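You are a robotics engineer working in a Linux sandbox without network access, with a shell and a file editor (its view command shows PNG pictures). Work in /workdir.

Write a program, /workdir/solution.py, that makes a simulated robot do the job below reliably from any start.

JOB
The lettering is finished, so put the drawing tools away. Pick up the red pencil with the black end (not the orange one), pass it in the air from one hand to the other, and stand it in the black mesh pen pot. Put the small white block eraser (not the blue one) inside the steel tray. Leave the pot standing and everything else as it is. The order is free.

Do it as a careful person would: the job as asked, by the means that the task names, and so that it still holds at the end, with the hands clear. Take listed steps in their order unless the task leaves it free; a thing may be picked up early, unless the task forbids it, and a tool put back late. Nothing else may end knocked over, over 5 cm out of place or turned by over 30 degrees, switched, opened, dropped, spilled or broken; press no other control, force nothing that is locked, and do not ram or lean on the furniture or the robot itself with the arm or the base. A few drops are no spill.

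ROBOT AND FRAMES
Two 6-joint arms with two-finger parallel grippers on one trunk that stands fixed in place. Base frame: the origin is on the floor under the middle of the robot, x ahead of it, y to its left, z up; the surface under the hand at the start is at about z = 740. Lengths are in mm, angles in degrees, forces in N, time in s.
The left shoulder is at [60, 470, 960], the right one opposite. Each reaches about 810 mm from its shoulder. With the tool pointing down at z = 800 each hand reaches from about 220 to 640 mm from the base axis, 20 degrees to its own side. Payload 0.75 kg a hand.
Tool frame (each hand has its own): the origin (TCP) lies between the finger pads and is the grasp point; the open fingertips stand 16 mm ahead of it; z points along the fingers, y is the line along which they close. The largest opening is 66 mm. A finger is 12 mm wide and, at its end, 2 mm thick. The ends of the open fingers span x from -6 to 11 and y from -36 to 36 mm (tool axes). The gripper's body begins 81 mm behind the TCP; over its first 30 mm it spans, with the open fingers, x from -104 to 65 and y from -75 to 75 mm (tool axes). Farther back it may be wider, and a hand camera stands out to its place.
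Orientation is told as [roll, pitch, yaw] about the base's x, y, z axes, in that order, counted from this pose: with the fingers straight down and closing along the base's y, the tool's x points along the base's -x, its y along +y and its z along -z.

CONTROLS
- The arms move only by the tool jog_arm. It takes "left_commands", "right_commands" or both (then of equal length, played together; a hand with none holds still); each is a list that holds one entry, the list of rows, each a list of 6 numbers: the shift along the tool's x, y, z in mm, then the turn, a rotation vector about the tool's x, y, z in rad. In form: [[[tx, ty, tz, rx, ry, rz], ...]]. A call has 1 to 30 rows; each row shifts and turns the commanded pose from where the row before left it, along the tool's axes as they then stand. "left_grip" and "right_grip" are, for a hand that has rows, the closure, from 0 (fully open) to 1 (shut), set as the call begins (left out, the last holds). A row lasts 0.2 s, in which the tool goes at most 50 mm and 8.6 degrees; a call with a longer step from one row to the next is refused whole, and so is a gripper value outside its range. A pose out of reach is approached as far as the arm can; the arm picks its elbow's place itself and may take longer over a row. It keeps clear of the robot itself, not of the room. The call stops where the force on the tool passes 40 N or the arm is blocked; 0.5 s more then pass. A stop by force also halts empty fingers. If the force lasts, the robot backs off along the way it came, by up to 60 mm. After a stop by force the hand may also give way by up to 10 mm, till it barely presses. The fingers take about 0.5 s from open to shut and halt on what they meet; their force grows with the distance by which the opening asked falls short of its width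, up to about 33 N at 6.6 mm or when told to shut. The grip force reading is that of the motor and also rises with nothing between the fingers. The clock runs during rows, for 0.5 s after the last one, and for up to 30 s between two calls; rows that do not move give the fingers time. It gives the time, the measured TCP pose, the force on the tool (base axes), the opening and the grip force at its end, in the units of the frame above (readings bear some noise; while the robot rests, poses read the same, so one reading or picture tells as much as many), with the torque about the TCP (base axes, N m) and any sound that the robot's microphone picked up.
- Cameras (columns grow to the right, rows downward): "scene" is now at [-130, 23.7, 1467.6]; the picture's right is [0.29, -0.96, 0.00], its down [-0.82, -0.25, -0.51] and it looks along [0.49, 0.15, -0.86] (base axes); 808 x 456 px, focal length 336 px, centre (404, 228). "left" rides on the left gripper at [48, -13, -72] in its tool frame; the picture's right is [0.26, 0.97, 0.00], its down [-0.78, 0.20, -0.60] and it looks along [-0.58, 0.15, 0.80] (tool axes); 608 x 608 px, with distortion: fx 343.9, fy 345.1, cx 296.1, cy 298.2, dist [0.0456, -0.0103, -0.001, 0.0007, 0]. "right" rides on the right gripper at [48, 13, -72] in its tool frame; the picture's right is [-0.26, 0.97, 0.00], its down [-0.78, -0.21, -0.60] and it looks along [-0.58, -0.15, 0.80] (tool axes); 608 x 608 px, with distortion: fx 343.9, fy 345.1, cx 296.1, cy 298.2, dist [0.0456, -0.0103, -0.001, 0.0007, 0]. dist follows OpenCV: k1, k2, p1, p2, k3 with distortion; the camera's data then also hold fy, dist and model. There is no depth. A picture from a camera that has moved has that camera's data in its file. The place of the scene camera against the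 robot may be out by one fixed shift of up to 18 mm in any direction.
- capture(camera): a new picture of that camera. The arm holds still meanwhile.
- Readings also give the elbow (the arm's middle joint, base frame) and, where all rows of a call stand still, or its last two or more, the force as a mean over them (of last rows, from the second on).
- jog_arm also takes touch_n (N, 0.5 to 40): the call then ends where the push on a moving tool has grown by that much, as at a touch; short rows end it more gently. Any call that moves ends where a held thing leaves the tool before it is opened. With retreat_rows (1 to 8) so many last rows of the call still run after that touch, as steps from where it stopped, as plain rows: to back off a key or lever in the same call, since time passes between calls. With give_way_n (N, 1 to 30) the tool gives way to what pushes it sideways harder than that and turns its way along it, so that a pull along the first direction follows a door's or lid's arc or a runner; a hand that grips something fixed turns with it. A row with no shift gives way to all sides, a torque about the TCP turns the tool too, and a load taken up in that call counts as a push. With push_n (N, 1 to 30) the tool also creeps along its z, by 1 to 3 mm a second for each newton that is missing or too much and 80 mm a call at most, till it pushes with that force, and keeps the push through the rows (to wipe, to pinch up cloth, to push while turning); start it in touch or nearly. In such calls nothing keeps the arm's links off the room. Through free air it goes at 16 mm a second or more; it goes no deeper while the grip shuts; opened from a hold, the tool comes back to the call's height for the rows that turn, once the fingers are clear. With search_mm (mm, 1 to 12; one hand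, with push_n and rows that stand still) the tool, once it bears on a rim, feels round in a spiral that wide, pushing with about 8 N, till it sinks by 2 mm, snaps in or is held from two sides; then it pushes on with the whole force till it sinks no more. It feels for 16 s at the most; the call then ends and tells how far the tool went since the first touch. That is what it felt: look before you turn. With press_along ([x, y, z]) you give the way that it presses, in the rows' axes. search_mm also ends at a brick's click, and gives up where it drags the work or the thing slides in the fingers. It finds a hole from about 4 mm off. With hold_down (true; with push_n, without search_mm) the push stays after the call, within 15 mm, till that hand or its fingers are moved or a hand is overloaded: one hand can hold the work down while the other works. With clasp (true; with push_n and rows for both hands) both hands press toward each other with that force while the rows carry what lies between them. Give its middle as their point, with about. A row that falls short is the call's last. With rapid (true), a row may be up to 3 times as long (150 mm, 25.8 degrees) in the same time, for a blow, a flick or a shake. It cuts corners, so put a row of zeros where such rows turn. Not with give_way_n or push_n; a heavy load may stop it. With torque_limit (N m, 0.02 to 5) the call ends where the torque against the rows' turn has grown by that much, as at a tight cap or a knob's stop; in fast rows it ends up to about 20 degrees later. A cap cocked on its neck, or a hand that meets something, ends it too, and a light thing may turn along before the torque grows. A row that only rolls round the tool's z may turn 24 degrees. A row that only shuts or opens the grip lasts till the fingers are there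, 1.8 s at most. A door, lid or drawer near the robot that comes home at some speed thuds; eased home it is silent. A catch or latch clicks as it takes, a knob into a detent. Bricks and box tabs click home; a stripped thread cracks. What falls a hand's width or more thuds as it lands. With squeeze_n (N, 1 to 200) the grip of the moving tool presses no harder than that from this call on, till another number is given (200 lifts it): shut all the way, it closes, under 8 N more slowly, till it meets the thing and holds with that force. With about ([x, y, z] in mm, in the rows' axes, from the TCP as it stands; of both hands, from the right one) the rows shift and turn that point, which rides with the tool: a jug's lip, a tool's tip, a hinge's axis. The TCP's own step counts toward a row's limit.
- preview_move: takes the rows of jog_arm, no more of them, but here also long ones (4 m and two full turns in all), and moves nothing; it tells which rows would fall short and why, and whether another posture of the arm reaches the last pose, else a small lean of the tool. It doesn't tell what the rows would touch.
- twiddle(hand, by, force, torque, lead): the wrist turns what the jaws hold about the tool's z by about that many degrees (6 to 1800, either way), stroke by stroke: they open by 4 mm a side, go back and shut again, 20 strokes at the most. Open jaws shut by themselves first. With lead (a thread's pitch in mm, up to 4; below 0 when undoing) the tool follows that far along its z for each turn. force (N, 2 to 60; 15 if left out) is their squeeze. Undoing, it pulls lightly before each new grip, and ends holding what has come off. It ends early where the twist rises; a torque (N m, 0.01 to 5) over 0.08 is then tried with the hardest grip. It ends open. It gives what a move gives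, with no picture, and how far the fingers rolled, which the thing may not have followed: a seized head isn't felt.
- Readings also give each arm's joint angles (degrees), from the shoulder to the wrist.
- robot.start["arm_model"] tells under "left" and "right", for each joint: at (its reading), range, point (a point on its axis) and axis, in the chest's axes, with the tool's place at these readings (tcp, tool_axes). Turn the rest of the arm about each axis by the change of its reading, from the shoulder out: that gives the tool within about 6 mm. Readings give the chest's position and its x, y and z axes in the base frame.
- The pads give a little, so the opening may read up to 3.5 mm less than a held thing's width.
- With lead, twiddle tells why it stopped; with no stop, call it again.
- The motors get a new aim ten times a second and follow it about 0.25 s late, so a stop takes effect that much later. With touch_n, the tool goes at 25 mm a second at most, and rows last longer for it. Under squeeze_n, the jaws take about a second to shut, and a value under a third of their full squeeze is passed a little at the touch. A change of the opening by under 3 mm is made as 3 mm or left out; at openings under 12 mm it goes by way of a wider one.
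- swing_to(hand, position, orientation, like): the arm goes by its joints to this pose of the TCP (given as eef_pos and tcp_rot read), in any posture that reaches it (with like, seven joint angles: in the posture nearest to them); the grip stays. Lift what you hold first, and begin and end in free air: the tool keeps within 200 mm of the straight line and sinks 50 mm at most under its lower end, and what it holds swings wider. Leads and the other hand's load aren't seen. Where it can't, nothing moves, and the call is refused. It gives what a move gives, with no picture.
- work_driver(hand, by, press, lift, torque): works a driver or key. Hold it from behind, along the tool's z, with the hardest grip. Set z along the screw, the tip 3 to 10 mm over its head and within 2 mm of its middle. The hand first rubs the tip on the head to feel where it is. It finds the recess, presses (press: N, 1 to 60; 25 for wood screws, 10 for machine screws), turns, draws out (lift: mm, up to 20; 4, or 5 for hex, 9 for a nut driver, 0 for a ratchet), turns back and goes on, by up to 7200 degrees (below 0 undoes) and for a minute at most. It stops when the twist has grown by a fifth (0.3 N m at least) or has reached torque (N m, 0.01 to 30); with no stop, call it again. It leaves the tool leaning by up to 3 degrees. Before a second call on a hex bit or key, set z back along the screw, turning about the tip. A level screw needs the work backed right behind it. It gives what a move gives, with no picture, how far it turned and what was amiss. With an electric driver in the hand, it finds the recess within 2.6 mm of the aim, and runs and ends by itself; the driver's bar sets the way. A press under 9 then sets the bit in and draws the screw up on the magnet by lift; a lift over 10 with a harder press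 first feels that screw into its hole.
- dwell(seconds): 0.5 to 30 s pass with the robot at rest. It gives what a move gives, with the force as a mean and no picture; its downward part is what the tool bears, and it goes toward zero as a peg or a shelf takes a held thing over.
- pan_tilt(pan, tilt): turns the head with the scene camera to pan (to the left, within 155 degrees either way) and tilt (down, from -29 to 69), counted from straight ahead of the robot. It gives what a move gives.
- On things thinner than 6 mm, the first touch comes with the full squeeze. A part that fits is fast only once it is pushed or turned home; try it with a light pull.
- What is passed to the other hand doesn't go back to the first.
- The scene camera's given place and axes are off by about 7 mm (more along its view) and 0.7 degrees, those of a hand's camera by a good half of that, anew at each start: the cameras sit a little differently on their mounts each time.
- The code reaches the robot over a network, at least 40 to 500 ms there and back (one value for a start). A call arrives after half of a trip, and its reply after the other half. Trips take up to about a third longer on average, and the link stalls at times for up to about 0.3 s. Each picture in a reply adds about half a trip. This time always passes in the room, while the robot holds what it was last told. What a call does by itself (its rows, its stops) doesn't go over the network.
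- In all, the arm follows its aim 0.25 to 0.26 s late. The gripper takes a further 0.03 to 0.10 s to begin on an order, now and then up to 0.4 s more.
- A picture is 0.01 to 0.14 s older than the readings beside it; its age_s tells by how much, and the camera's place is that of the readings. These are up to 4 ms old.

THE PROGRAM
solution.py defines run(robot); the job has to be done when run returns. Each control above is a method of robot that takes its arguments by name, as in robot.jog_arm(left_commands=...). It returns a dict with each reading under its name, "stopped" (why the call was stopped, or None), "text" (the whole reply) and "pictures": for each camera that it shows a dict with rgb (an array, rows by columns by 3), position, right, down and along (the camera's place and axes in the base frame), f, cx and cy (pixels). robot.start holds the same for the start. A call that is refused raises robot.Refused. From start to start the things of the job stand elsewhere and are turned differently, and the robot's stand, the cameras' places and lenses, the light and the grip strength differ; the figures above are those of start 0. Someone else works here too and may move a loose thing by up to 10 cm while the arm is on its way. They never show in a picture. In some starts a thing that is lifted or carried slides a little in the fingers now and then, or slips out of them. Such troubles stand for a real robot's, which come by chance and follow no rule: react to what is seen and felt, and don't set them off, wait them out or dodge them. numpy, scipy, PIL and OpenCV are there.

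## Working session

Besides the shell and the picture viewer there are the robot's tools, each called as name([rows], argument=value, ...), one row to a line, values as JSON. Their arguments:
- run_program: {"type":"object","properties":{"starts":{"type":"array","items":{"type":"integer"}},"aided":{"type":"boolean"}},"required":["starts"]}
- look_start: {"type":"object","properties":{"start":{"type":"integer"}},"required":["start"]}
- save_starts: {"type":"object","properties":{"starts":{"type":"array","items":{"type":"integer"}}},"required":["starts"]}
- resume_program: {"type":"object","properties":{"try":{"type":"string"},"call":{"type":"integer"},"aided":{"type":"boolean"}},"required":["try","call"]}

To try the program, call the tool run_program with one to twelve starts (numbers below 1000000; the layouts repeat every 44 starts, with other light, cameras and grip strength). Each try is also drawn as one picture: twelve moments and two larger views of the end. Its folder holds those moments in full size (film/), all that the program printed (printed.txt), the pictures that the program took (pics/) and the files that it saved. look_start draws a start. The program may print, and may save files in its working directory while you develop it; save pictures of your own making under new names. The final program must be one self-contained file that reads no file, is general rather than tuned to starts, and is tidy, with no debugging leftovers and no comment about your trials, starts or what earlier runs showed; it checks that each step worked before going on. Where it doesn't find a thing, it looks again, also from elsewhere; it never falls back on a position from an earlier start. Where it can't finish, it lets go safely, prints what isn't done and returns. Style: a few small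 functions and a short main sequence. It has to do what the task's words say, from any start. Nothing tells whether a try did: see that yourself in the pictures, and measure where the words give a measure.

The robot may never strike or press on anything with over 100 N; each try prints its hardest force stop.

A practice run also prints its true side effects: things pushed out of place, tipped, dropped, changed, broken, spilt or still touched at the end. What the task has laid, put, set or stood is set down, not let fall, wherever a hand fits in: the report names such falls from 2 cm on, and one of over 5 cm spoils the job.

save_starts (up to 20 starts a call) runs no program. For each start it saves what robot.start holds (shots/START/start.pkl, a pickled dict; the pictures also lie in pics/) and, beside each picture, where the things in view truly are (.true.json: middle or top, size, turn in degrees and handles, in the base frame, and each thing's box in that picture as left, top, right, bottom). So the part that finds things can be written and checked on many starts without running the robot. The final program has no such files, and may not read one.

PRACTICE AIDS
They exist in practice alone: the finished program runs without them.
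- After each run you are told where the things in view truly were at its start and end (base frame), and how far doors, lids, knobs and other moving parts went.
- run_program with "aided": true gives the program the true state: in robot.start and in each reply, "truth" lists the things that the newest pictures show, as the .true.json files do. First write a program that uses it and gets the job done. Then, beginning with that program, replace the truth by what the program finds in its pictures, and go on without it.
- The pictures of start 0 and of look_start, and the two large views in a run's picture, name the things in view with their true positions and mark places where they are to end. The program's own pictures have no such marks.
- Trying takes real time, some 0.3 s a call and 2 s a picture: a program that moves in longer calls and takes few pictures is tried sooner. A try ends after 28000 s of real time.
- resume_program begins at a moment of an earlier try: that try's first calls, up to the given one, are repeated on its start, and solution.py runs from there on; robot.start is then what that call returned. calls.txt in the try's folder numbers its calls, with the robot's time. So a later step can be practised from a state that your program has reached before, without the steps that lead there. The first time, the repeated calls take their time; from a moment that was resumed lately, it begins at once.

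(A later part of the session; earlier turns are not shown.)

```bash
cd /workdir && ls && ls dev src && cat dev/build.sh && wc -l src/*.py && cat src/a_geometry.py src/b_pictures.py
```

```text
dev
pics
runs
shots
solution.py
src
start0
view
dev:
base.py
build.sh
collect.py
data.py
env.py
hook.py
layouts.py
pics.py
plan0.py
pnp.py
pot_eval.py
sheet.py
src_012
sum.py
tcal.py
trace.py
x1.py
x2.py

src:
a_geometry.py
b_pictures.py
c_things.py
d_robot.py
e_plan.py
f_steps.py
#!/bin/bash
cd /workdir; if [ "$1" = final ]; then cat src/*.py > solution.py; else cat src/*.py dev/hook.py $1 > solution.py; fi
python3 -c "import ast;ast.parse(open('solution.py').read())"
  119 src/a_geometry.py
  112 src/b_pictures.py
  102 src/c_things.py
  156 src/d_robot.py
  128 src/e_plan.py
  293 src/f_steps.py
  910 total
"""Put the white eraser in the steel tray, and the red pencil, by way of both hands, in the pen pot.

The head camera gives a rough map of the desk. Every fine step is steered by what a camera sees of a
thing next to the fingers, since the arms' own readings are some millimetres and degrees out.
Lengths are in mm and angles in degrees, in the base frame unless said otherwise.
"""
from collections import namedtuple
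from itertools import product

import cv2
import numpy as np
from scipy import ndimage
from scipy.spatial.transform import Rotation

DESK = 740.0
POT_RADIUS, POT_HEIGHT = 40.0, 98.0
PENCIL_LENGTH, PENCIL_RED, PENCIL_WIDTH = 172.0, 130.0, 7.6
ERASER_SIZE = (32.0, 20.0, 11.0)
TRAY_SIZE = (275.0, 150.0)
CARRY_HEIGHT, LOOK_HEIGHT, TRAVEL_HEIGHT = 920.0, 945.0, 980.0
SPARE_GAP = 26.0                            # the fingers come down this much wider than the thing

SIDE = {"left": 1, "right": -1}
UPPER_ARM, FOREARM, WRIST_TO_TCP, ELBOW_CRANK = 305.9, 300.0, 199.7, 11.3
FINGERTIP, FULL_GAP = 16.0, 66.0
FINGERTIP_OUTLINE = np.array([[13, 9.5, -4], [8.7, 0.5, 16], [-1.5, 0.3, 16], [-6.8, 1.3, -4]])
X, Y, UP = np.eye(3)
FINGERS_DOWN = np.diag([-1.0, 1.0, -1.0])

Pose = namedtuple("Pose", "p R")            # place, and the tool's axes as columns
Thing = namedtuple("Thing", "p along")      # middle, and the direction of its long side
Load = namedtuple("Load", "kind pitch lead")    # tool pitch at which it lies level; its middle's way to the camera's side


class Setback(Exception):
    """A step did not work; the job goes on from a new look at the desk."""


# ---------------------------------------------------------------- geometry

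def unit(v):
    return v / np.linalg.norm(v, axis=-1, keepdims=True)


def dot(a, b):
    return (a * b).sum(-1)


def apart(a, b):
    """Distance as seen from above."""
    return np.linalg.norm((a - b)[..., :2], axis=-1)


def at_height(p, z):
    return np.array([p[0], p[1], z])


def heading(degrees):
    a = np.radians(degrees)
    return np.stack([np.cos(a), np.sin(a), 0 * a], -1)


def bearing(v):
    return np.degrees(np.arctan2(v[..., 1], v[..., 0]))


def tool_axes(yaw, pitch=0.0, roll=0.0):
    """Fingers down with the camera's side toward `yaw`; then pitched, camera side down, and rolled."""
    angles = np.stack(np.broadcast_arrays(180.0 - yaw, -pitch, roll), -1)
    return FINGERS_DOWN @ Rotation.from_euler("ZYX", angles, degrees=True).as_matrix()


def load_axis(load):
    """The direction of a held thing's long side in the tool frame."""
    c, s, _ = heading(load.pitch)
    return np.array([c, 0, -s])


def shoulder(hand):
    return np.array([60.0, 470.0 * SIDE[hand], 960.0])


def joint_angles(hand, pose):
    """The seven joint readings (elbow up) for one or many poses, and how far the wrist is stretched."""
    z = pose.R[..., 2]
    wrist = pose.p - WRIST_TO_TCP * z - shoulder(hand)
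    stretch = np.linalg.norm(wrist, axis=-1)
    slope = np.arccos(wrist[..., 2] / stretch)
    upper = slope - np.arccos(np.minimum((stretch**2 + UPPER_ARM**2 - FOREARM**2) / (2 * UPPER_ARM * stretch), 1))
    fore = slope + np.arccos(np.minimum((stretch**2 + FOREARM**2 - UPPER_ARM**2) / (2 * FOREARM * stretch), 1))
    waist = bearing(wrist)
    along = heading(waist) * np.sin(fore)[..., None] + UP * np.cos(fore)[..., None]
    hinge = heading(waist + 90)
    under = np.cross(hinge, along)
    twist = np.arctan(-dot(z, hinge) / (dot(z, under) + 1e-9))
    hinge = hinge * np.cos(twist)[..., None] + under * np.sin(twist)[..., None]
    bend = np.arctan2(dot(z, np.cross(hinge, along)), dot(z, along))
    roll = np.arctan2(dot(pose.R[..., 0], hinge), dot(pose.R[..., 0], np.cross(hinge, z)))
    s = SIDE[hand]
    upper, fore, twist, bend, roll = np.degrees([upper, fore, twist, bend, roll])
    angles = [-s * waist, upper - ELBOW_CRANK, 0 * waist, fore - upper + ELBOW_CRANK, s * twist, bend, -s * roll]
    return np.stack(angles, -1), stretch


def finger_points(gap, side):
    """Points on one wedge-shaped finger, in the tool frame."""
    return np.array([[2 + a * (6 + w), side * (gap / 2 + b * (2 + w)), z]
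                     for z, w in ((FINGERTIP, 0), (0, 6), (-18, 12), (-36, 19), (-56, 26), (-75, 26))
                     for a in (-1, 0, 1) for b in (0, 1)])


def gripper_points(hand, gap):
    """Points on the fingers, rail, camera, camera bracket and wrist, in the tool frame."""
    y = -13 * SIDE[hand]
    boxes = [((-27, 27, 3), (-75, 75, 9), (-112, -78, 2)), ((33, 65, 3), (y - 15, y + 15, 3), (-90, -57, 2)),
             ((-104, -30, 5), (-23, 23, 3), (-135, -81, 3)), ((-32, 32, 3), (-32, 32, 3), (-230, -125, 4))]
    body = [list(product(*(np.linspace(*span) for span in box))) for box in boxes]
    return np.vstack([finger_points(gap, 1), finger_points(gap, -1), *body])


# ---------------------------------------------------------------- pictures

class Picture:
    """A camera's picture with its pose; `hidden` marks the pixels that the hand's own fingers cover."""

    def __init__(self, data, position=None):
        self.rgb = np.asarray(data["rgb"], np.float32)
        self.position = np.array(data["position"] if position is None else position, float)
        self.axes = np.column_stack([data["right"], data["down"], data["along"]])
        self.focal = np.array([data["f"], data.get("fy", data["f"])])
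        self.centre = np.array([data["cx"], data["cy"]])
        self.distortion = data.get("dist", np.zeros(5))
        self.hidden = np.zeros(self.rgb.shape[:2], np.uint8)

    def pixels(self, points):
        q = (points - self.position) @ self.axes
        n = np.clip(q[..., :2] / np.maximum(q[..., 2:], 1e-3), -2, 2)
        k1, k2, p1, p2, k3 = self.distortion
        x, y, r2 = n[..., 0], n[..., 1], dot(n, n)
        skew = np.stack([2 * p1 * x * y + p2 * (r2 + 2 * x * x), 2 * p2 * x * y + p1 * (r2 + 2 * y * y)], -1)
        return (n * (1 + r2 * (k1 + r2 * (k2 + r2 * k3)))[..., None] + skew) * self.focal + self.centre

    def sample(self, points, image=None, outside=cv2.BORDER_REPLICATE):
        """What the picture (or an image of its size) shows at a 2-D array of points."""
        image = self.rgb if image is None else image
        return cv2.remap(image, self.pixels(points).astype(np.float32), None, cv2.INTER_LINEAR, borderMode=outside)

    def shows(self, points):
        return self.sample(points, 1 - self.hidden, cv2.BORDER_CONSTANT) > 0

    def hide(self, points, margin):
        outline = cv2.convexHull(self.pixels(points).round().astype(np.int32))
        cv2.fillConvexPoly(self.hidden, outline, 1)
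        cv2.polylines(self.hidden, [outline], True, 1, 2 * margin)

    def onto(self, points, z):
        """Where the lines of sight through these points meet the height z."""
        rays = points - self.position
        return self.position + rays * (z - self.position[2]) / rays[..., 2:]


class View:
    """A picture redrawn true to scale on a plane: rows run along u, columns along v."""

    def __init__(self, picture, middle, half, step, u=X, v=Y):
        a, b = (np.arange(-h, h + step / 2, step) for h in half)
        self.picture, self.middle, self.half, self.step, self.u, self.v = picture, middle, half, step, u, v
        self.points = middle + a[:, None, None] * u + b[None, :, None] * v
        self.rgb = picture.sample(self.points)
        self.seen = self.wanted = picture.shows(self.points)

    def disc(self, radius):
        r = radius / self.step
        a = np.arange(-int(r), int(r) + 1)
        return (np.hypot(a[:, None], a) <= r).astype(np.uint8)

    def ring(self, radius):
        r = radius / self.step
        a = np.arange(-int(r) - 1, int(r) + 2)
        return np.maximum(1 - abs(np.hypot(a[:, None], a) - r), 0)

    def bar(self, length, width, angle, reach=60):
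        r = int(reach / self.step)
        a, b = np.mgrid[-r:r + 1, -r:r + 1] * self.step
        c, s, _ = heading(angle)
        return np.clip((width / 2 - abs(b * c - a * s)) / self.step + 0.5, 0, 1) * (abs(a * c + b * s) <= length / 2)

    def direction(self, angle):
        c, s, _ = heading(angle)
        return c * self.u + s * self.v

    def peak(self, score):
        return self.points[np.unravel_index(np.argmax(score), score.shape)]


def mean_over(image, kernel):
    return cv2.filter2D(image, -1, (kernel / kernel.sum()).astype(np.float32), borderType=cv2.BORDER_REPLICATE)


def redness(view):
    """Up to 1 for red; nothing for the desk's brown, for orange, white, grey and blue."""
    r, g, b = np.moveaxis(view.rgb, -1, 0)
    brown = (r - g > 25) & (g - b > 0.5 * (r - g))
    hue = np.percentile((r - g)[brown] / (g - b)[brown], 60) if brown.mean() > 0.1 else 1.2
    return np.clip((r - g - max(hue, 1) * abs(g - b)) / 70, 0, 1) * view.seen


def greyness(view):
    """About 1 for colourless things and 0 for the brown wood of the desk."""
    r, _, b = np.log(np.moveaxis(view.rgb, -1, 0) + 10)
    return np.clip(1 - (r - b) / max(np.percentile(r - b, 70), 0.45), 0, 1) * view.seen


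def whiteness(view):
    """About 1 for white things and 0 for wood and all that is darker."""
    blue = view.rgb[..., 2] * view.seen
    wood, white = np.percentile(blue[view.seen], [40, 99]) if view.seen.any() else (0, 255)
    return np.clip(3 * (blue - wood) / max(white - wood, 70) - 0.7, 0, 1)


def camera_offset(data, tool, gap):
    """Where a hand's camera truly sits in the tool frame: the place that lays the fingertips on their edges."""
    picture = Picture(data)
    smooth = cv2.GaussianBlur(np.log(picture.rgb + 20), None, 1.5)
    slopes = np.dstack([cv2.Sobel(smooth, -1, 1, 0), cv2.Sobel(smooth, -1, 0, 1)])
    sharpness = np.tanh(np.linalg.norm(slopes, axis=-1) / 1.5)
    outline = FINGERTIP_OUTLINE + Y * gap / 2
    edges = np.vstack([np.linspace(a, b, 12) * [1, s, 1] for a, b in zip(outline, outline[1:]) for s in (1, -1)])
    shifts = np.array(list(product(np.arange(-9, 9.1, 0.6), repeat=3)))
    fit = picture.sample(tool.p + (edges - shifts[:, None]) @ tool.R.T, sharpness).mean(1)
    return (picture.position - tool.p) @ tool.R + shifts[np.argmax(fit - 3e-4 * dot(shifts, shifts))]
```

```bash
cd /workdir && cat src/c_things.py src/d_robot.py
```

```text
# ---------------------------------------------------------------- finding things

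def best_fit(view, score_at, angles):
    """The score, place and angle at which `score_at(angle)`, a map over the view, is highest."""
    maps = ((score_at(angle) * view.wanted, angle) for angle in angles)
    return max(((m.max(), view.peak(m), angle) for m, angle in maps), key=lambda fit: fit[0])


def find_red_line(view, angles=range(0, 180, 6), length=90):
    """The ends of the red stretch of a pencil that lies in the view's plane, or None."""
    red = redness(view)
    score, middle, angle = best_fit(view, lambda a: mean_over(red, view.bar(length, 8, a))
                                    - mean_over(red, view.bar(length, 24, a)), angles)
    if score < 0.07:
        return None
    along, normal = view.direction(angle), np.cross(view.u, view.v)
    for _ in range(2):
        strip = View(view.picture, middle, (PENCIL_RED, 10), 1, along, np.cross(normal, along))
        red = np.maximum(redness(strip) - 0.4 * score, 0)
        weight = red.sum(1)
        rows = np.flatnonzero(ndimage.median_filter(weight, 5) > 2 * score)
        if len(rows) < length / 3:
            return None
        window = abs(rows[:, None] + PENCIL_RED / 2 - rows) <= PENCIL_RED / 2
        rows = rows[window[window.sum(1).argmax()]]
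        across = red[rows] @ np.arange(red.shape[1]) / (weight[rows] + 1e-6)
        slope, shift = np.polyfit(rows, across, 1, w=np.sqrt(weight[rows]))
        ends = np.array([strip.points[0, 0] + k * strip.u + (shift + slope * k) * strip.v for k in rows[[0, -1]]])
        middle, along = ends.mean(0), unit(ends[1] - ends[0])
    return ends


def find_pencil(view):
    ends = find_red_line(view)
    return None if ends is None else Thing(ends.mean(0), unit(ends[1] - ends[0]))


def find_pot(view):
    """The pot is a dark grey disc on the desk with a thin dark ring straight above it."""
    rim = View(view.picture, at_height(view.middle, DESK + POT_HEIGHT - 2), view.half, view.step)
    light = np.log(rim.rgb[..., 0] + 20)
    thin = np.minimum(cv2.morphologyEx(light, cv2.MORPH_BLACKHAT, rim.disc(6)), 0.4) / 0.4
    base = greyness(view) * (view.rgb[..., 0] < 0.75 * np.median(view.rgb[..., 0]))
    score = mean_over(thin, rim.ring(POT_RADIUS - 1.5)) * mean_over(base, view.disc(POT_RADIUS - 4))
    return at_height(view.peak(score), DESK) if score.max() > 0.17 else None


def block_outline(view, angle, margin):
    """The eraser as the camera would see it at the middle of the view, grown by a margin."""
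    sight = view.middle - view.picture.position
    skew = sight * ERASER_SIZE[2] / 2 / sight[2]
    corners = [a * (ERASER_SIZE[0] / 2 + margin) * heading(angle) + b * (ERASER_SIZE[1] / 2 + margin)
               * heading(angle + 90) + c * skew for a, b, c in product((1, -1), repeat=3)]
    r = int(45 / view.step)
    outline = cv2.convexHull(np.round((np.array(corners)[:, 1::-1] / view.step + r) * 16).astype(np.int32))
    return cv2.fillConvexPoly(np.zeros((2 * r + 1, 2 * r + 1), np.uint8), outline, 255, cv2.LINE_AA, 4) / 255


def find_eraser(view):
    """A white block of the eraser's size with nothing white around it."""
    white = cv2.morphologyEx(whiteness(view), cv2.MORPH_CLOSE, view.disc(4))

    def score_at(angle):
        inner, outer = block_outline(view, angle, -1), block_outline(view, angle, 6)
        return mean_over(white, inner) - 1.5 * mean_over(white, outer - inner)

    score, middle, angle = best_fit(view, score_at, range(0, 180, 6))
    return Thing(middle, heading(angle)) if score > 0.45 else None


def find_tray(view):
    """A dull grey rectangle of the tray's size with wood around it."""
    dull = np.clip(4 * greyness(view) - 0.8, 0, 1) * (1 - whiteness(view))
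    evidence = (2 * dull - 1) * view.seen

    def score_at(angle):
        inner, outer = (view.bar(TRAY_SIZE[0] + m, TRAY_SIZE[1] + m, angle, 200) for m in (0, 50))
        return mean_over(evidence, inner) - mean_over(evidence, outer - inner)

    score, middle, angle = best_fit(view, score_at, range(0, 180, 4))
    return Thing(middle, heading(angle)) if score > 0.6 else None


def inside_tray(tray, points):
    """How far points are from the tray's nearest wall; below 0 outside."""
    offset = points - tray.p
    return np.minimum(TRAY_SIZE[0] / 2 - abs(offset @ tray.along),
                      TRAY_SIZE[1] / 2 - abs(offset @ np.cross(UP, tray.along)))


def red_in_pot(picture, pot, margin):
    """Whether red shows over the pot's floor, where no pencil that lies beside the pot can be."""
    view = View(picture, pot + 4 * UP, (100, 100), 1)
    return (redness(view)[apart(view.points, pot) < POT_RADIUS + margin] > 0.4).sum() > 15


# gaps: the readings of fingers that hold it; sides, askew, roll: how the fingers may stand to it
Kind = namedtuple("Kind", "name find length width gaps sides askew roll")
ERASER = Kind("eraser", find_eraser, *ERASER_SIZE[:2], (6, 34), (0, 90, 180, 270), 27, 12)
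PENCIL = Kind("pencil", find_pencil, PENCIL_LENGTH, PENCIL_WIDTH, (1.2, 9.5), (0, 180), 45, 6)


# ---------------------------------------------------------------- the robot

class Rig:
    """The robot with its newest readings, its two arms and the head camera, and what it has done so far."""

    def __init__(self, robot):
        self.robot, self.readings = robot, robot.start
        self.left, self.right = Arm(self, "left"), Arm(self, "right")
        self.eraser_laid = self.pencil_passed = self.pencil_stood = False

    def call(self, control, **arguments):
        try:
            self.readings = getattr(self.robot, control)(**arguments)
        except self.robot.Refused as refusal:
            raise Setback(f"{control} was refused: {refusal}") from None

    def capture(self, camera):
        return self.robot.capture(camera=camera)["pictures"][camera]

    def head_picture(self):
        picture = Picture(self.capture("scene"))
        picture.hide(np.array(list(product((0, 225), (-600, 600), [DESK]))), 1)     # the robot's own chest
        return picture

    def park(self):
        for arm in sorted((self.right, self.left), key=lambda arm: arm.holding):
            arm.park()


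class Arm:
    """One arm. Its soft joints trail their command, so each move is reckoned from the readings."""

    def __init__(self, rig, hand):
        self.rig, self.hand, self.load = rig, hand, None
        self.camera_offsets = [camera_offset(rig.readings["pictures"][hand], self.pose, self.gap)]

    @property
    def pose(self):
        turn = Rotation.from_euler("xyz", self.rig.readings[self.hand + "_tcp_rot"], degrees=True)
        return Pose(np.array(self.rig.readings[self.hand + "_eef_pos"], float), turn.as_matrix() @ FINGERS_DOWN)

    @property
    def level(self):
        return self.pose.R[2, 2] > -0.6

    @property
    def gap(self):
        return self.rig.readings[self.hand + "_finger_gap"]

    @property
    def holding(self):
        return self.load is not None and self.load.kind.gaps[0] < self.gap < self.load.kind.gaps[1]

    def check_load(self):
        if not self.holding:
            raise Setback(f"the {self.load.kind.name} is not in the {self.hand} hand")

    def check_free(self):
        if self.rig.readings["stopped"]:
            raise Setback(f"the {self.hand} arm was {self.rig.readings['stopped']}")

    def play(self, rows, gap=None, **options):
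        if gap is not None:
            options[self.hand + "_grip"] = 1 - min(gap / FULL_GAP, 1)
        self.rig.call("jog_arm", **{self.hand + "_commands": [np.asarray(rows, float).tolist()]}, **options)

    def jog(self, goal, pace=25):
        """One straight move; `pace` is the length of a row."""
        start = self.pose
        shift, turn = (goal.p - start.p) @ start.R, Rotation.from_matrix(start.R.T @ goal.R).as_rotvec()
        count = int(min(max(np.linalg.norm(shift) / pace, np.linalg.norm(turn) / 0.11) + 1, 30))
        so_far = Rotation.from_rotvec(np.arange(count)[:, None] * turn / count)
        self.play(np.c_[so_far.inv().apply(shift), np.tile(turn, (count, 1))] / count)
        self.check_free()

    def move(self, goal, within=8, pace=25):
        for _ in range(4):
            self.jog(goal, pace)
            if np.linalg.norm((goal.p - self.pose.p) * [1, 1, 0.5]) < within:
                return

    def swing(self, goal):
        """A move by the joints, or a straight one where that is refused."""
        turn = goal.R @ FINGERS_DOWN
        yaw = bearing(turn[:, 0])
        rest = Rotation.from_euler("z", -yaw, degrees=True).as_matrix() @ turn
        roll, pitch = np.degrees([np.arctan2(-rest[1, 2], rest[1, 1]), np.arctan2(-rest[2, 0], rest[0, 0])])
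        try:
            self.rig.call("swing_to", hand=self.hand, position=goal.p.tolist(), orientation=[roll, pitch, float(yaw)],
                          like=joint_angles(self.hand, goal)[0].tolist())
        except Setback:
            self.move(goal, within=20)
        self.check_free()

    def travel(self, goal):
        """Go far through free air. If the wrist has to bend the other way, it swings over on the spot first."""
        bend = joint_angles(self.hand, goal)[0][5]
        if bend * self.rig.readings[self.hand + "_joint angles"][5] < 0:
            yaw = 180.0 - 30 * SIDE[self.hand]
            wrist = shoulder(self.hand) - 350 * heading(yaw) + 180 * UP
            before, after = tool_axes(yaw, np.array([95.0, 0.0] if bend > 0 else [0.0, 95.0]))
            self.move(Pose(wrist + WRIST_TO_TCP * before[:, 2], before), within=30, pace=35)
            self.swing(Pose(wrist + WRIST_TO_TCP * after[:, 2], after))
        if bend > 0:
            self.swing(goal)
        else:
            self.move(goal, pace=35)

    def grip(self, gap):
        self.play(np.zeros((2, 6)), gap)

    def let_go(self):
        self.load = None
        self.grip(self.gap + SPARE_GAP)

    def touch_down(self):
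        """Creep straight down until the tool bears lightly on something and sinks no more."""
        before = np.inf
        for _ in range(10):
            self.play(np.zeros((15, 6)), push_n=3, press_along=(-UP @ self.pose.R).tolist())
            if before - self.pose.p[2] < 2:
                return
            before = self.pose.p[2]

    def rise(self, height):
        if self.pose.p[2] < height - 10:
            self.move(raised(self.hand, self.pose, height), within=20)

    def back_off(self):
        self.move(Pose(self.pose.p - 90 * self.pose.R[:, 2] + 15 * UP, self.pose.R), within=20)

    def park(self):
        """Go to the side, out of the head camera's way; an empty hand opens."""
        side = SIDE[self.hand]
        home = Pose(np.array([280.0, 420.0 * side, TRAVEL_HEIGHT]), tool_axes(180.0 - 10 * side))
        if self.load is not None and not self.holding:
            self.let_go()
        if self.level and not self.holding:
            self.back_off()
        self.rise(TRAVEL_HEIGHT + 60 * self.holding)
        if not self.holding and self.gap < FULL_GAP - 2:
            self.grip(FULL_GAP)
        if np.linalg.norm(self.pose.p - home.p) > 25:
            self.travel(home)

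    def look(self):
        data, tool = self.rig.capture(self.hand), self.pose
        if not self.level and self.gap > FULL_GAP - 2:
            self.camera_offsets.append(camera_offset(data, tool, self.gap))
        picture = Picture(data, tool.p + tool.R @ np.median(self.camera_offsets, 0))
        for side in (1, -1):
            finger = finger_points(self.gap, side)
            picture.hide(tool.p + finger[finger[:, 2] > -40] @ tool.R.T, 2)
        return picture
```

```bash
cd /workdir && cat src/e_plan.py
```

```text
# ---------------------------------------------------------------- planning

# leads: where the thing's middle may be, as in Load, the best first; steepest: the tool's largest pitch
Way = namedtuple("Way", "hand leads steepest penalty")
ERASER_TO_LAY, ERASER_TO_BRING = Way("left", (0,), 44, 0), Way("right", (0,), 44, 6)
PENCIL_TO_PASS = Way("right", (-22, -5, -38), 44, 40)
PENCIL_TO_STAND, PENCIL_TO_BRING = Way("left", (55, 45), 12, 0), Way("left", (0, 30, -30), 44, 15)
TAKEN_OVER = Load(PENCIL, -15.0, 55.0)


class Desk:
    """What the head camera shows of the desk. `error` takes its places to where a hand finds them."""

    def __init__(self, picture):
        self.view = View(picture, np.array([490.0, 0.0, DESK + 4]), (320, 560), 2)
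        self.view.wanted = self.view.seen & (self.view.points[..., 1] > -400)
        self.pot = find_pot(self.view)
        self.tray = find_tray(View(picture, np.array([490.0, 0.0, DESK + 22]), (320, 560), 4))
        self.error = np.zeros(3)

    def room(self, but=None):
        """A map of the distance to the nearest low thing on the desk or the tray's floor, but for a masked one."""
        view = self.view
        sheets = cv2.morphologyEx(whiteness(view), cv2.MORPH_OPEN, view.disc(35)) > 0.5
        sheets = cv2.dilate(sheets.astype(np.uint8), view.disc(20)) * (greyness(view) > 0)
        things = ((greyness(view) > 0.35) & (sheets == 0)).astype(np.uint8)
        things = (cv2.morphologyEx(things, cv2.MORPH_OPEN, view.disc(5)) > 0) | (redness(view) > 0.25)
        inside = inside_tray(self.tray, view.points)
        light = cv2.GaussianBlur(np.log(view.rgb.mean(-1) + 10), None, 1)
        things[inside > 0] = True
        things[inside > 20] = abs(light - np.median(light[inside > 20]))[inside > 20] > 0.5
        return ndimage.distance_transform_edt(~things if but is None else ~things | but) * view.step

    def look_up(self, room, points):
        cells = np.moveaxis((points - self.error - self.view.points[0, 0])[..., :2] / self.view.step, -1, 0)
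        return ndimage.map_coordinates(room, cells, order=0, mode="nearest")

    def spot_in_tray(self):
        points = self.view.points
        score = self.room() - 0.1 * apart(points, self.tray.p)
        return self.view.peak(np.where(inside_tray(self.tray, points) > 20, score, -np.inf)) + self.error


def beyond(value, limit, scale):
    return (np.maximum(value - limit, 0) / scale) ** 2


def awkwardness(hand, pose):
    """A cost for poses at the end of the arm's reach, with a straight wrist, or near the end of its roll."""
    angles, stretch = joint_angles(hand, pose)
    bend, roll = abs(angles[..., 5]), abs(angles[..., 6])
    return (beyond(stretch, 545, 14) + beyond(stretch, 570, 2) + beyond(-bend, -25, 8)
            + beyond(roll, 0, 150) + beyond(roll, 140, 8))


def cheapest(poses, costs):
    best = np.argmin(costs)
    return Pose(poses.p[best], poses.R[best])


def raised(hand, pose, height):
    """The pose at another height, drawn toward the shoulder as far as the arm's reach asks."""
    inward = heading(bearing(shoulder(hand) - pose.p + WRIST_TO_TCP * pose.R[:, 2]))
    places = at_height(pose.p, height) + np.arange(0, 200, 2)[:, None] * inward
    limit = max(joint_angles(hand, pose)[1], 560)
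    return Pose(places[np.argmax(joint_angles(hand, Pose(places, pose.R))[1] <= limit)], pose.R)


def outlook(hand, place, pot):
    """A high pose from which the hand's camera sees a place on the desk between the fingers, past the pot."""
    aside, distance = np.array(list(product(range(-60, 61, 15), range(80, 340, 20)))).T
    yaw = bearing(shoulder(hand) - place) + aside
    poses = Pose(at_height(place, LOOK_HEIGHT) + distance[:, None] * heading(yaw), tool_axes(yaw))
    sight = place + np.linspace(0, 0.36, 8)[:, None, None] * (distance[:, None] + 48) * heading(yaw)
    return cheapest(poses, 4 * awkwardness(hand, poses) + (aside / 50) ** 2 + ((distance - 80) / 100) ** 2
                    + beyond(-apart(sight, pot).min(0), -POT_RADIUS - 25, 8))


def best_reach(hand, desk, room, kind, places, yaws, costs, pitches):
    """The least costly way to put the fingertips on the desk at one of the places, each with its yaw and cost."""
    k, pitch, roll = (a.ravel() for a in np.meshgrid(range(len(places)), pitches, np.linspace(-1, 1, 5)))
    R = tool_axes(yaws[k], pitch, roll * kind.roll)
    poses = Pose(places[k] - (FINGERTIP - 4) * R[..., 2], R)
    shape = gripper_points(hand, kind.width + SPARE_GAP)
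    points = poses.p[:, None] + np.einsum("nij,mj->nmi", R, shape)
    height = points[..., 2] - DESK
    off_pot = np.maximum(apart(points, desk.pot + desk.error) - POT_RADIUS, height - POT_HEIGHT)
    off_things = desk.look_up(room, points) + np.maximum(height - 30, 0)
    cost = (costs[k] + (pitch / 25) ** 2 + (1.5 * roll) ** 2 + awkwardness(hand, poses)
            + beyond(-height[:, shape[:, 2] < -50].min(1), -25, 7)
            + beyond(-off_pot.min(1), -32, 10) + beyond(-off_things.min(1), -14, 7))
    return cost.min(), cheapest(poses, cost)


def plan_grasp(desk, kind, thing, way):
    """The cost and the pose of the best grasp on a thing that lies on the desk."""
    offset = desk.view.points + desk.error - thing.p
    along = np.clip(offset @ thing.along, -kind.length / 2, kind.length / 2)
    room = desk.room(but=apart(offset, along[..., None] * thing.along) < kind.width / 2 + 12)
    side, askew, lead = np.array(list(product(kind.sides, np.linspace(-1, 1, 7), way.leads))).T
    yaws = bearing(thing.along) + side
    places = at_height(thing.p, DESK + 4) - lead[:, None] * heading(yaws)
    costs = way.penalty + (1.9 * askew) ** 2 + (side % 180 > 0) + ((lead - way.leads[0]) / 25) ** 2
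    return best_reach(way.hand, desk, room, kind, places, yaws + askew * kind.askew, costs,
                      np.arange(-32, way.steepest + 1, 4))


def plan_lay_down(hand, desk, load):
    """A pose that puts a held thing on a free part of the desk, within easy reach of the left hand."""
    x, y, turn = np.array(list(product(range(290, 520, 30), range(-90, 160, 30), range(-90, 91, 30)))).T
    places = np.c_[x, y, 0 * x + DESK + 4]
    yaws = bearing(shoulder(hand) - places) + turn
    reach = load.lead + np.linspace(-0.5, 0.5, 9)[:, None, None] * load.kind.length
    points, room = places + reach * heading(yaws), desk.room()
    costs = (beyond(-desk.look_up(room, points).min(0), -50, 10) + beyond(apart(points[4], shoulder("left")), 520, 30)
             + beyond(-apart(points, desk.pot + desk.error).min(0), -150, 30))
    return best_reach(hand, desk, room, load.kind, places, yaws, costs, load.pitch + np.array([-5, 0, 5]))[1]


def over_pot(place, load):
    """The pose in which the left hand holds the pencil upright, its foot a little higher than the pot."""
    turn = np.arange(0, 41, 5)
    R = tool_axes(90.0 + turn, np.clip(90 + load.pitch, 55, 100))
    foot = (load.lead + PENCIL_LENGTH / 2) * load_axis(load)
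    poses = Pose(at_height(place, DESK + POT_HEIGHT + 35) - R @ foot, R)
    return cheapest(poses, awkwardness("left", poses) + (turn / 60) ** 2)
```

```bash
cd /workdir && cat src/f_steps.py
```

```text
# ---------------------------------------------------------------- looking, picking up and setting down

def survey(rig):
    """Clear the view and map the desk; what a hand still holds is laid down first."""
    rig.park()
    for pan, tilt in ((0, 48), (-25, 54), (25, 54), (0, 62)):
        rig.call("pan_tilt", pan=pan, tilt=tilt)
        desk = Desk(rig.head_picture())
        if desk.pot is not None and desk.tray is not None:
            break
    else:
        raise Setback("the pot or the tray is not to be seen")
    for arm in (rig.left, rig.right):
        if arm.holding:
            lay_down(arm, desk)
            return survey(rig)
    return desk


def look_over(arm, desk, place):
    arm.travel(outlook(arm.hand, place, desk.pot))
    return View(arm.look(), at_height(place, DESK + 5), (135, 135), 1.5)


def sightings(rig, desk, kind):
    """What the head camera finds of a thing, then what the hands' cameras find all over the desk."""
    yield kind.find(desk.view)
    for y, x in product((100.0, -100.0, 300.0, -300.0), (350.0, 560.0)):
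        arm = rig.left if y > 0 else rig.right
        thing = kind.find(look_over(arm, desk, np.array([x, y, DESK])))
        arm.park()
        yield thing


def match_cameras(rig, desk, kind, thing):
    """Bring the map up to date with the pot's place, and with how far a hand's view of a thing is from the head's."""
    picture = rig.head_picture()
    same = kind.find(View(picture, thing.p, (70, 70), 2))
    pot = find_pot(View(picture, desk.pot + 4 * UP, (140, 140), 2))
    desk.error = desk.error if same is None else at_height(thing.p - same.p, 0)
    desk.pot = desk.pot if pot is None else pot


def fetch(rig, desk, kind, ways):
    """Find a thing and pick it up in the least awkward of the ways, which is returned."""
    for rough in filter(None, sightings(rig, desk, kind)):
        way = min(ways, key=lambda way: plan_grasp(desk, kind, rough, way)[0])
        arm = getattr(rig, way.hand)
        thing = kind.find(look_over(arm, desk, rough.p))
        if thing is not None:
            match_cameras(rig, desk, kind, thing)
            pick_up(arm, kind, thing, plan_grasp(desk, kind, thing, way)[1])
            return way
        arm.park()
    raise Setback(f"the {kind.name} is not to be found")


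def steer(arm, kind, thing, grasp):
    """How far the hand's camera now shows the thing from where it was thought to be."""
    seen = kind.find(View(arm.look(), thing.p, (80, 80), 1))
    if seen is None:
        raise Setback(f"the {kind.name} is no longer under the hand")
    change = seen.p - thing.p
    if kind is PENCIL:                      # seen only in part: its line counts, not its middle
        change = seen.p - grasp.p - (FINGERTIP - 4) * grasp.R[:, 2]
        change -= (change @ seen.along) * seen.along
    if np.hypot(*change[:2]) > 30 or abs(seen.along @ thing.along) < 0.9:
        raise Setback(f"the {kind.name} has been moved")
    return at_height(change, 0)


def pick_up(arm, kind, thing, grasp):
    """Come down on a thing, steering by the hand's camera, shut the fingers at the desk's height, and lift it."""
    span = kind.width + 12 * abs(grasp.R[:, 1] @ thing.along)
    lead = (thing.p - grasp.p - (FINGERTIP - 4) * grasp.R[:, 2]) @ heading(bearing(grasp.R[:, 0]))
    arm.grip(span + SPARE_GAP)
    arm.move(raised(arm.hand, grasp, grasp.p[2] + 150), within=15)
    for height in (65, 28):
        arm.move(raised(arm.hand, grasp, grasp.p[2] + height))
        change = steer(arm, kind, thing, grasp)
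        grasp, thing = grasp._replace(p=grasp.p + change), thing._replace(p=thing.p + change)
    arm.move(grasp._replace(p=grasp.p + 24 * UP), within=3)
    for gap in (span + 4, 0):
        arm.touch_down()
        arm.grip(gap)
    arm.load = Load(kind, np.degrees(np.arcsin(-grasp.R[2, 0])), lead)
    arm.check_load()
    arm.rise(CARRY_HEIGHT)
    arm.check_load()


def set_down(arm, pose):
    """Lower what the hand holds from the carrying height till it lies, and let go."""
    arm.move(pose._replace(p=pose.p + 30 * UP))
    arm.touch_down()
    arm.check_load()
    if arm.pose.p[2] > pose.p[2] + 24:
        raise Setback(f"something is in the way under the {arm.load.kind.name}")
    arm.let_go()


def lay_down(arm, desk):
    pose = plan_lay_down(arm.hand, desk, arm.load)
    arm.move(raised(arm.hand, pose, CARRY_HEIGHT), within=15)
    set_down(arm, pose)


# ---------------------------------------------------------------- the eraser

def lay_in_tray(rig, desk):
    arm = rig.left
    for _ in range(3):
        spot = desk.spot_in_tray()
        pose = Pose(spot + FINGERTIP * UP, tool_axes(bearing(shoulder("left") - spot)))
        arm.move(raised("left", pose, CARRY_HEIGHT), within=15)
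        now = Desk(rig.head_picture())
        if now.tray is None or apart(now.tray.p, desk.tray.p) < 20:
            break
        desk.view, desk.tray = now.view, now.tray
    set_down(arm, pose)
    rig.eraser_laid = True


def eraser_in_tray(desk):
    view = View(desk.view.picture, at_height(desk.tray.p, DESK + 9), (150, 150), 2)
    view.wanted = inside_tray(desk.tray, view.points) > 10
    return find_eraser(view) is not None


def put_eraser_away(rig, desk):
    """One round of this job; true once the eraser has been laid in the tray and is seen there."""
    if rig.eraser_laid and eraser_in_tray(desk):
        return True
    rig.eraser_laid = False
    if fetch(rig, desk, ERASER, [ERASER_TO_LAY, ERASER_TO_BRING]) is ERASER_TO_LAY:
        lay_in_tray(rig, desk)
    else:
        lay_down(rig.right, desk)
    return False


# ---------------------------------------------------------------- the pencil

def red_stretch(picture, near, axis, normal):
    """The two ends, the second toward `axis`, of the red on a pencil in the air, taken to lie in a given plane."""
    view = View(picture, near, (90, 100), 1, axis, unit(np.cross(normal, axis)))
    ends = find_red_line(view, range(-40, 41, 5), 45)
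    if ends is None:
        raise Setback("the pencil is not to be seen in the hand")
    return ends[np.argsort(ends @ axis)]


def sight_top(arm, top, axis):
    """The place of the hand's camera and its line of sight to the upper end of the red."""
    picture = arm.look()
    end = red_stretch(picture, top - 30 * axis, axis, top - picture.position)[1]
    return picture.position, unit(end - picture.position)


def locate_top(arm, top, axis, R, distance):
    """Cross two lines of sight. The hand goes the same way before both, so that its joints' play drops out."""
    sights = []
    for side in (-35, -22, 22):
        arm.jog(Pose(top - distance * R[:, 2] + side * R[:, 1] - 20 * axis, R))
        if abs(side) < 30:
            sights.append(sight_top(arm, top, axis))
    across = [np.eye(3) - np.outer(ray, ray) for _, ray in sights]
    found = np.linalg.lstsq(sum(across), sum(a @ start for a, (start, _) in zip(across, sights)), rcond=None)[0]
    if np.linalg.norm(found - top) > distance:
        raise Setback("the pencil's end is not where it should be")
    return found


def take_top(arm, top, axis, R):
    """Shut the fingers under the red's upper end. They are wedges, so their gap tells how deep the pencil is in."""
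    arm.travel(Pose(top - 130 * R[:, 2], R))
    for distance in (110, 55):
        top = locate_top(arm, top, axis, R, distance)
    for _ in range(3):
        arm.move(Pose(top - 10 * axis - 35 * R[:, 2], R), within=4)
        start, ray = sight_top(arm, top, axis)
        top = start + ray * ((top - start) @ ray)
        arm.move(Pose(top - 10 * axis - 2 * R[:, 2], R), within=3, pace=10)
        arm.grip(0)
        if PENCIL.gaps[0] < arm.gap < 5.6:
            return
        arm.grip(FULL_GAP)
        top = top + 14 * ray
    raise Setback("the left hand gets no hold on the pencil")


def hand_over(rig, desk):
    """The right hand holds the pencil upright, away from the pot, and the left takes it by its upper end."""
    left, right, load = rig.left, rig.right, rig.right.load
    pitch = 90 + (load.pitch + TAKEN_OVER.pitch) / 2
    place = max((np.array([430.0, y, 965.0]) for y in (-60, 20, 100)),
                key=lambda p: min(apart(p, desk.pot), 110) - abs(p[1]) / 50)
    right.move(Pose(np.array([420.0, -110.0, 940.0]), tool_axes(-90.0, 30.0)), within=30)
    right.move(Pose(place, tool_axes(-90.0, pitch)))
    axis = -right.pose.R @ load_axis(load)
    top = right.pose.p + (FINGERTIP - 4) * right.pose.R[:, 2] + (PENCIL_RED / 2 - load.lead) * axis
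    take_top(left, top, axis, tool_axes(90.0, pitch))
    left.load, rig.pencil_passed = TAKEN_OVER, right.holding
    right.let_go()
    right.back_off()
    right.move(Pose(np.array([420.0, -210.0, 950.0]), tool_axes(-90.0, 30.0)), within=30)
    right.park()
    left.check_load()


def aim_at_pot(rig, desk):
    """Bring the pencil upright over the pot, by what the head camera shows of both."""
    arm = rig.left
    for _ in range(6):
        arm.move(over_pot(desk.pot + desk.error, arm.load), within=4)
        picture, tool, load = rig.head_picture(), arm.pose, arm.load
        pot = find_pot(View(picture, desk.pot + 4 * UP, (140, 140), 2))
        desk.pot = desk.pot if pot is None else pot
        down = tool.R @ load_axis(load)
        upper, lower = red_stretch(picture, tool.p + (load.lead + 10) * down, down, tool.R[:, 1])
        down = unit(lower - upper)
        arm.load = load._replace(pitch=np.degrees(np.arctan2(-down @ tool.R[:, 2], down @ tool.R[:, 0])))
        reckoned = tool.p + (load.lead + PENCIL_LENGTH / 2) * down
        seen = picture.onto(lower + (PENCIL_LENGTH - PENCIL_RED) / 2 * down, reckoned[2])
        desk.error = reckoned - seen
        if pot is not None and apart(seen, pot) < 8 and abs(arm.load.pitch - load.pitch) < 8:
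            return
    raise Setback("the pencil does not come to rest over the pot")


def stand_in_pot(rig, desk):
    """Lower the pencil till its foot is on the pot's floor, and only then let go."""
    arm = rig.left
    for _ in range(3):
        aim_at_pot(rig, desk)
        hover = arm.pose.p[2]
        arm.touch_down()
        arm.check_load()
        pot = find_pot(View(rig.head_picture(), desk.pot + 4 * UP, (140, 140), 2))
        if hover - arm.pose.p[2] > POT_HEIGHT - 10 and (pot is None or apart(pot, desk.pot) < 15):
            rig.pencil_stood = True
            return arm.let_go()
        arm.rise(hover)
    raise Setback("the pencil does not go into the pot")


def pencil_in_pot(rig, desk):
    margin = 4 if rig.pencil_stood else -4
    if red_in_pot(desk.view.picture, desk.pot, margin):
        return True
    arm = rig.left if desk.pot[1] > 0 else rig.right
    view = look_over(arm, desk, desk.pot)
    arm.park()
    pot = find_pot(view)
    return pot is not None and red_in_pot(view.picture, pot, margin)


def put_pencil_away(rig, desk):
    """One round of this job; true once the pencil is seen in the pot. Once passed, it stays with the left hand."""
    if rig.pencil_passed and pencil_in_pot(rig, desk):
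        return True
    way = fetch(rig, desk, PENCIL, [PENCIL_TO_PASS] + rig.pencil_passed * [PENCIL_TO_STAND, PENCIL_TO_BRING])
    if way is PENCIL_TO_BRING:
        lay_down(rig.left, desk)
        return False
    if way is PENCIL_TO_PASS:
        hand_over(rig, desk)
    else:
        rig.left.park()
        rig.left.travel(Pose(np.array([430.0, 150.0, 1050.0]), tool_axes(90.0, 85.0)))
    stand_in_pot(rig, desk)
    return False


# ---------------------------------------------------------------- the job

def attempt(step):
    try:
        return step()
    except Setback as setback:
        print("Setback:", setback)
        return False


def run(robot):
    rig = Rig(robot)
    for job, undone in ((put_eraser_away, "the eraser is not seen in the tray"),
                        (put_pencil_away, "the pencil is not seen in the pot")):
        if not any(attempt(lambda: job(rig, survey(rig))) for _ in range(10)):
            print("Not done:", undone)
            attempt(lambda: survey(rig))
```

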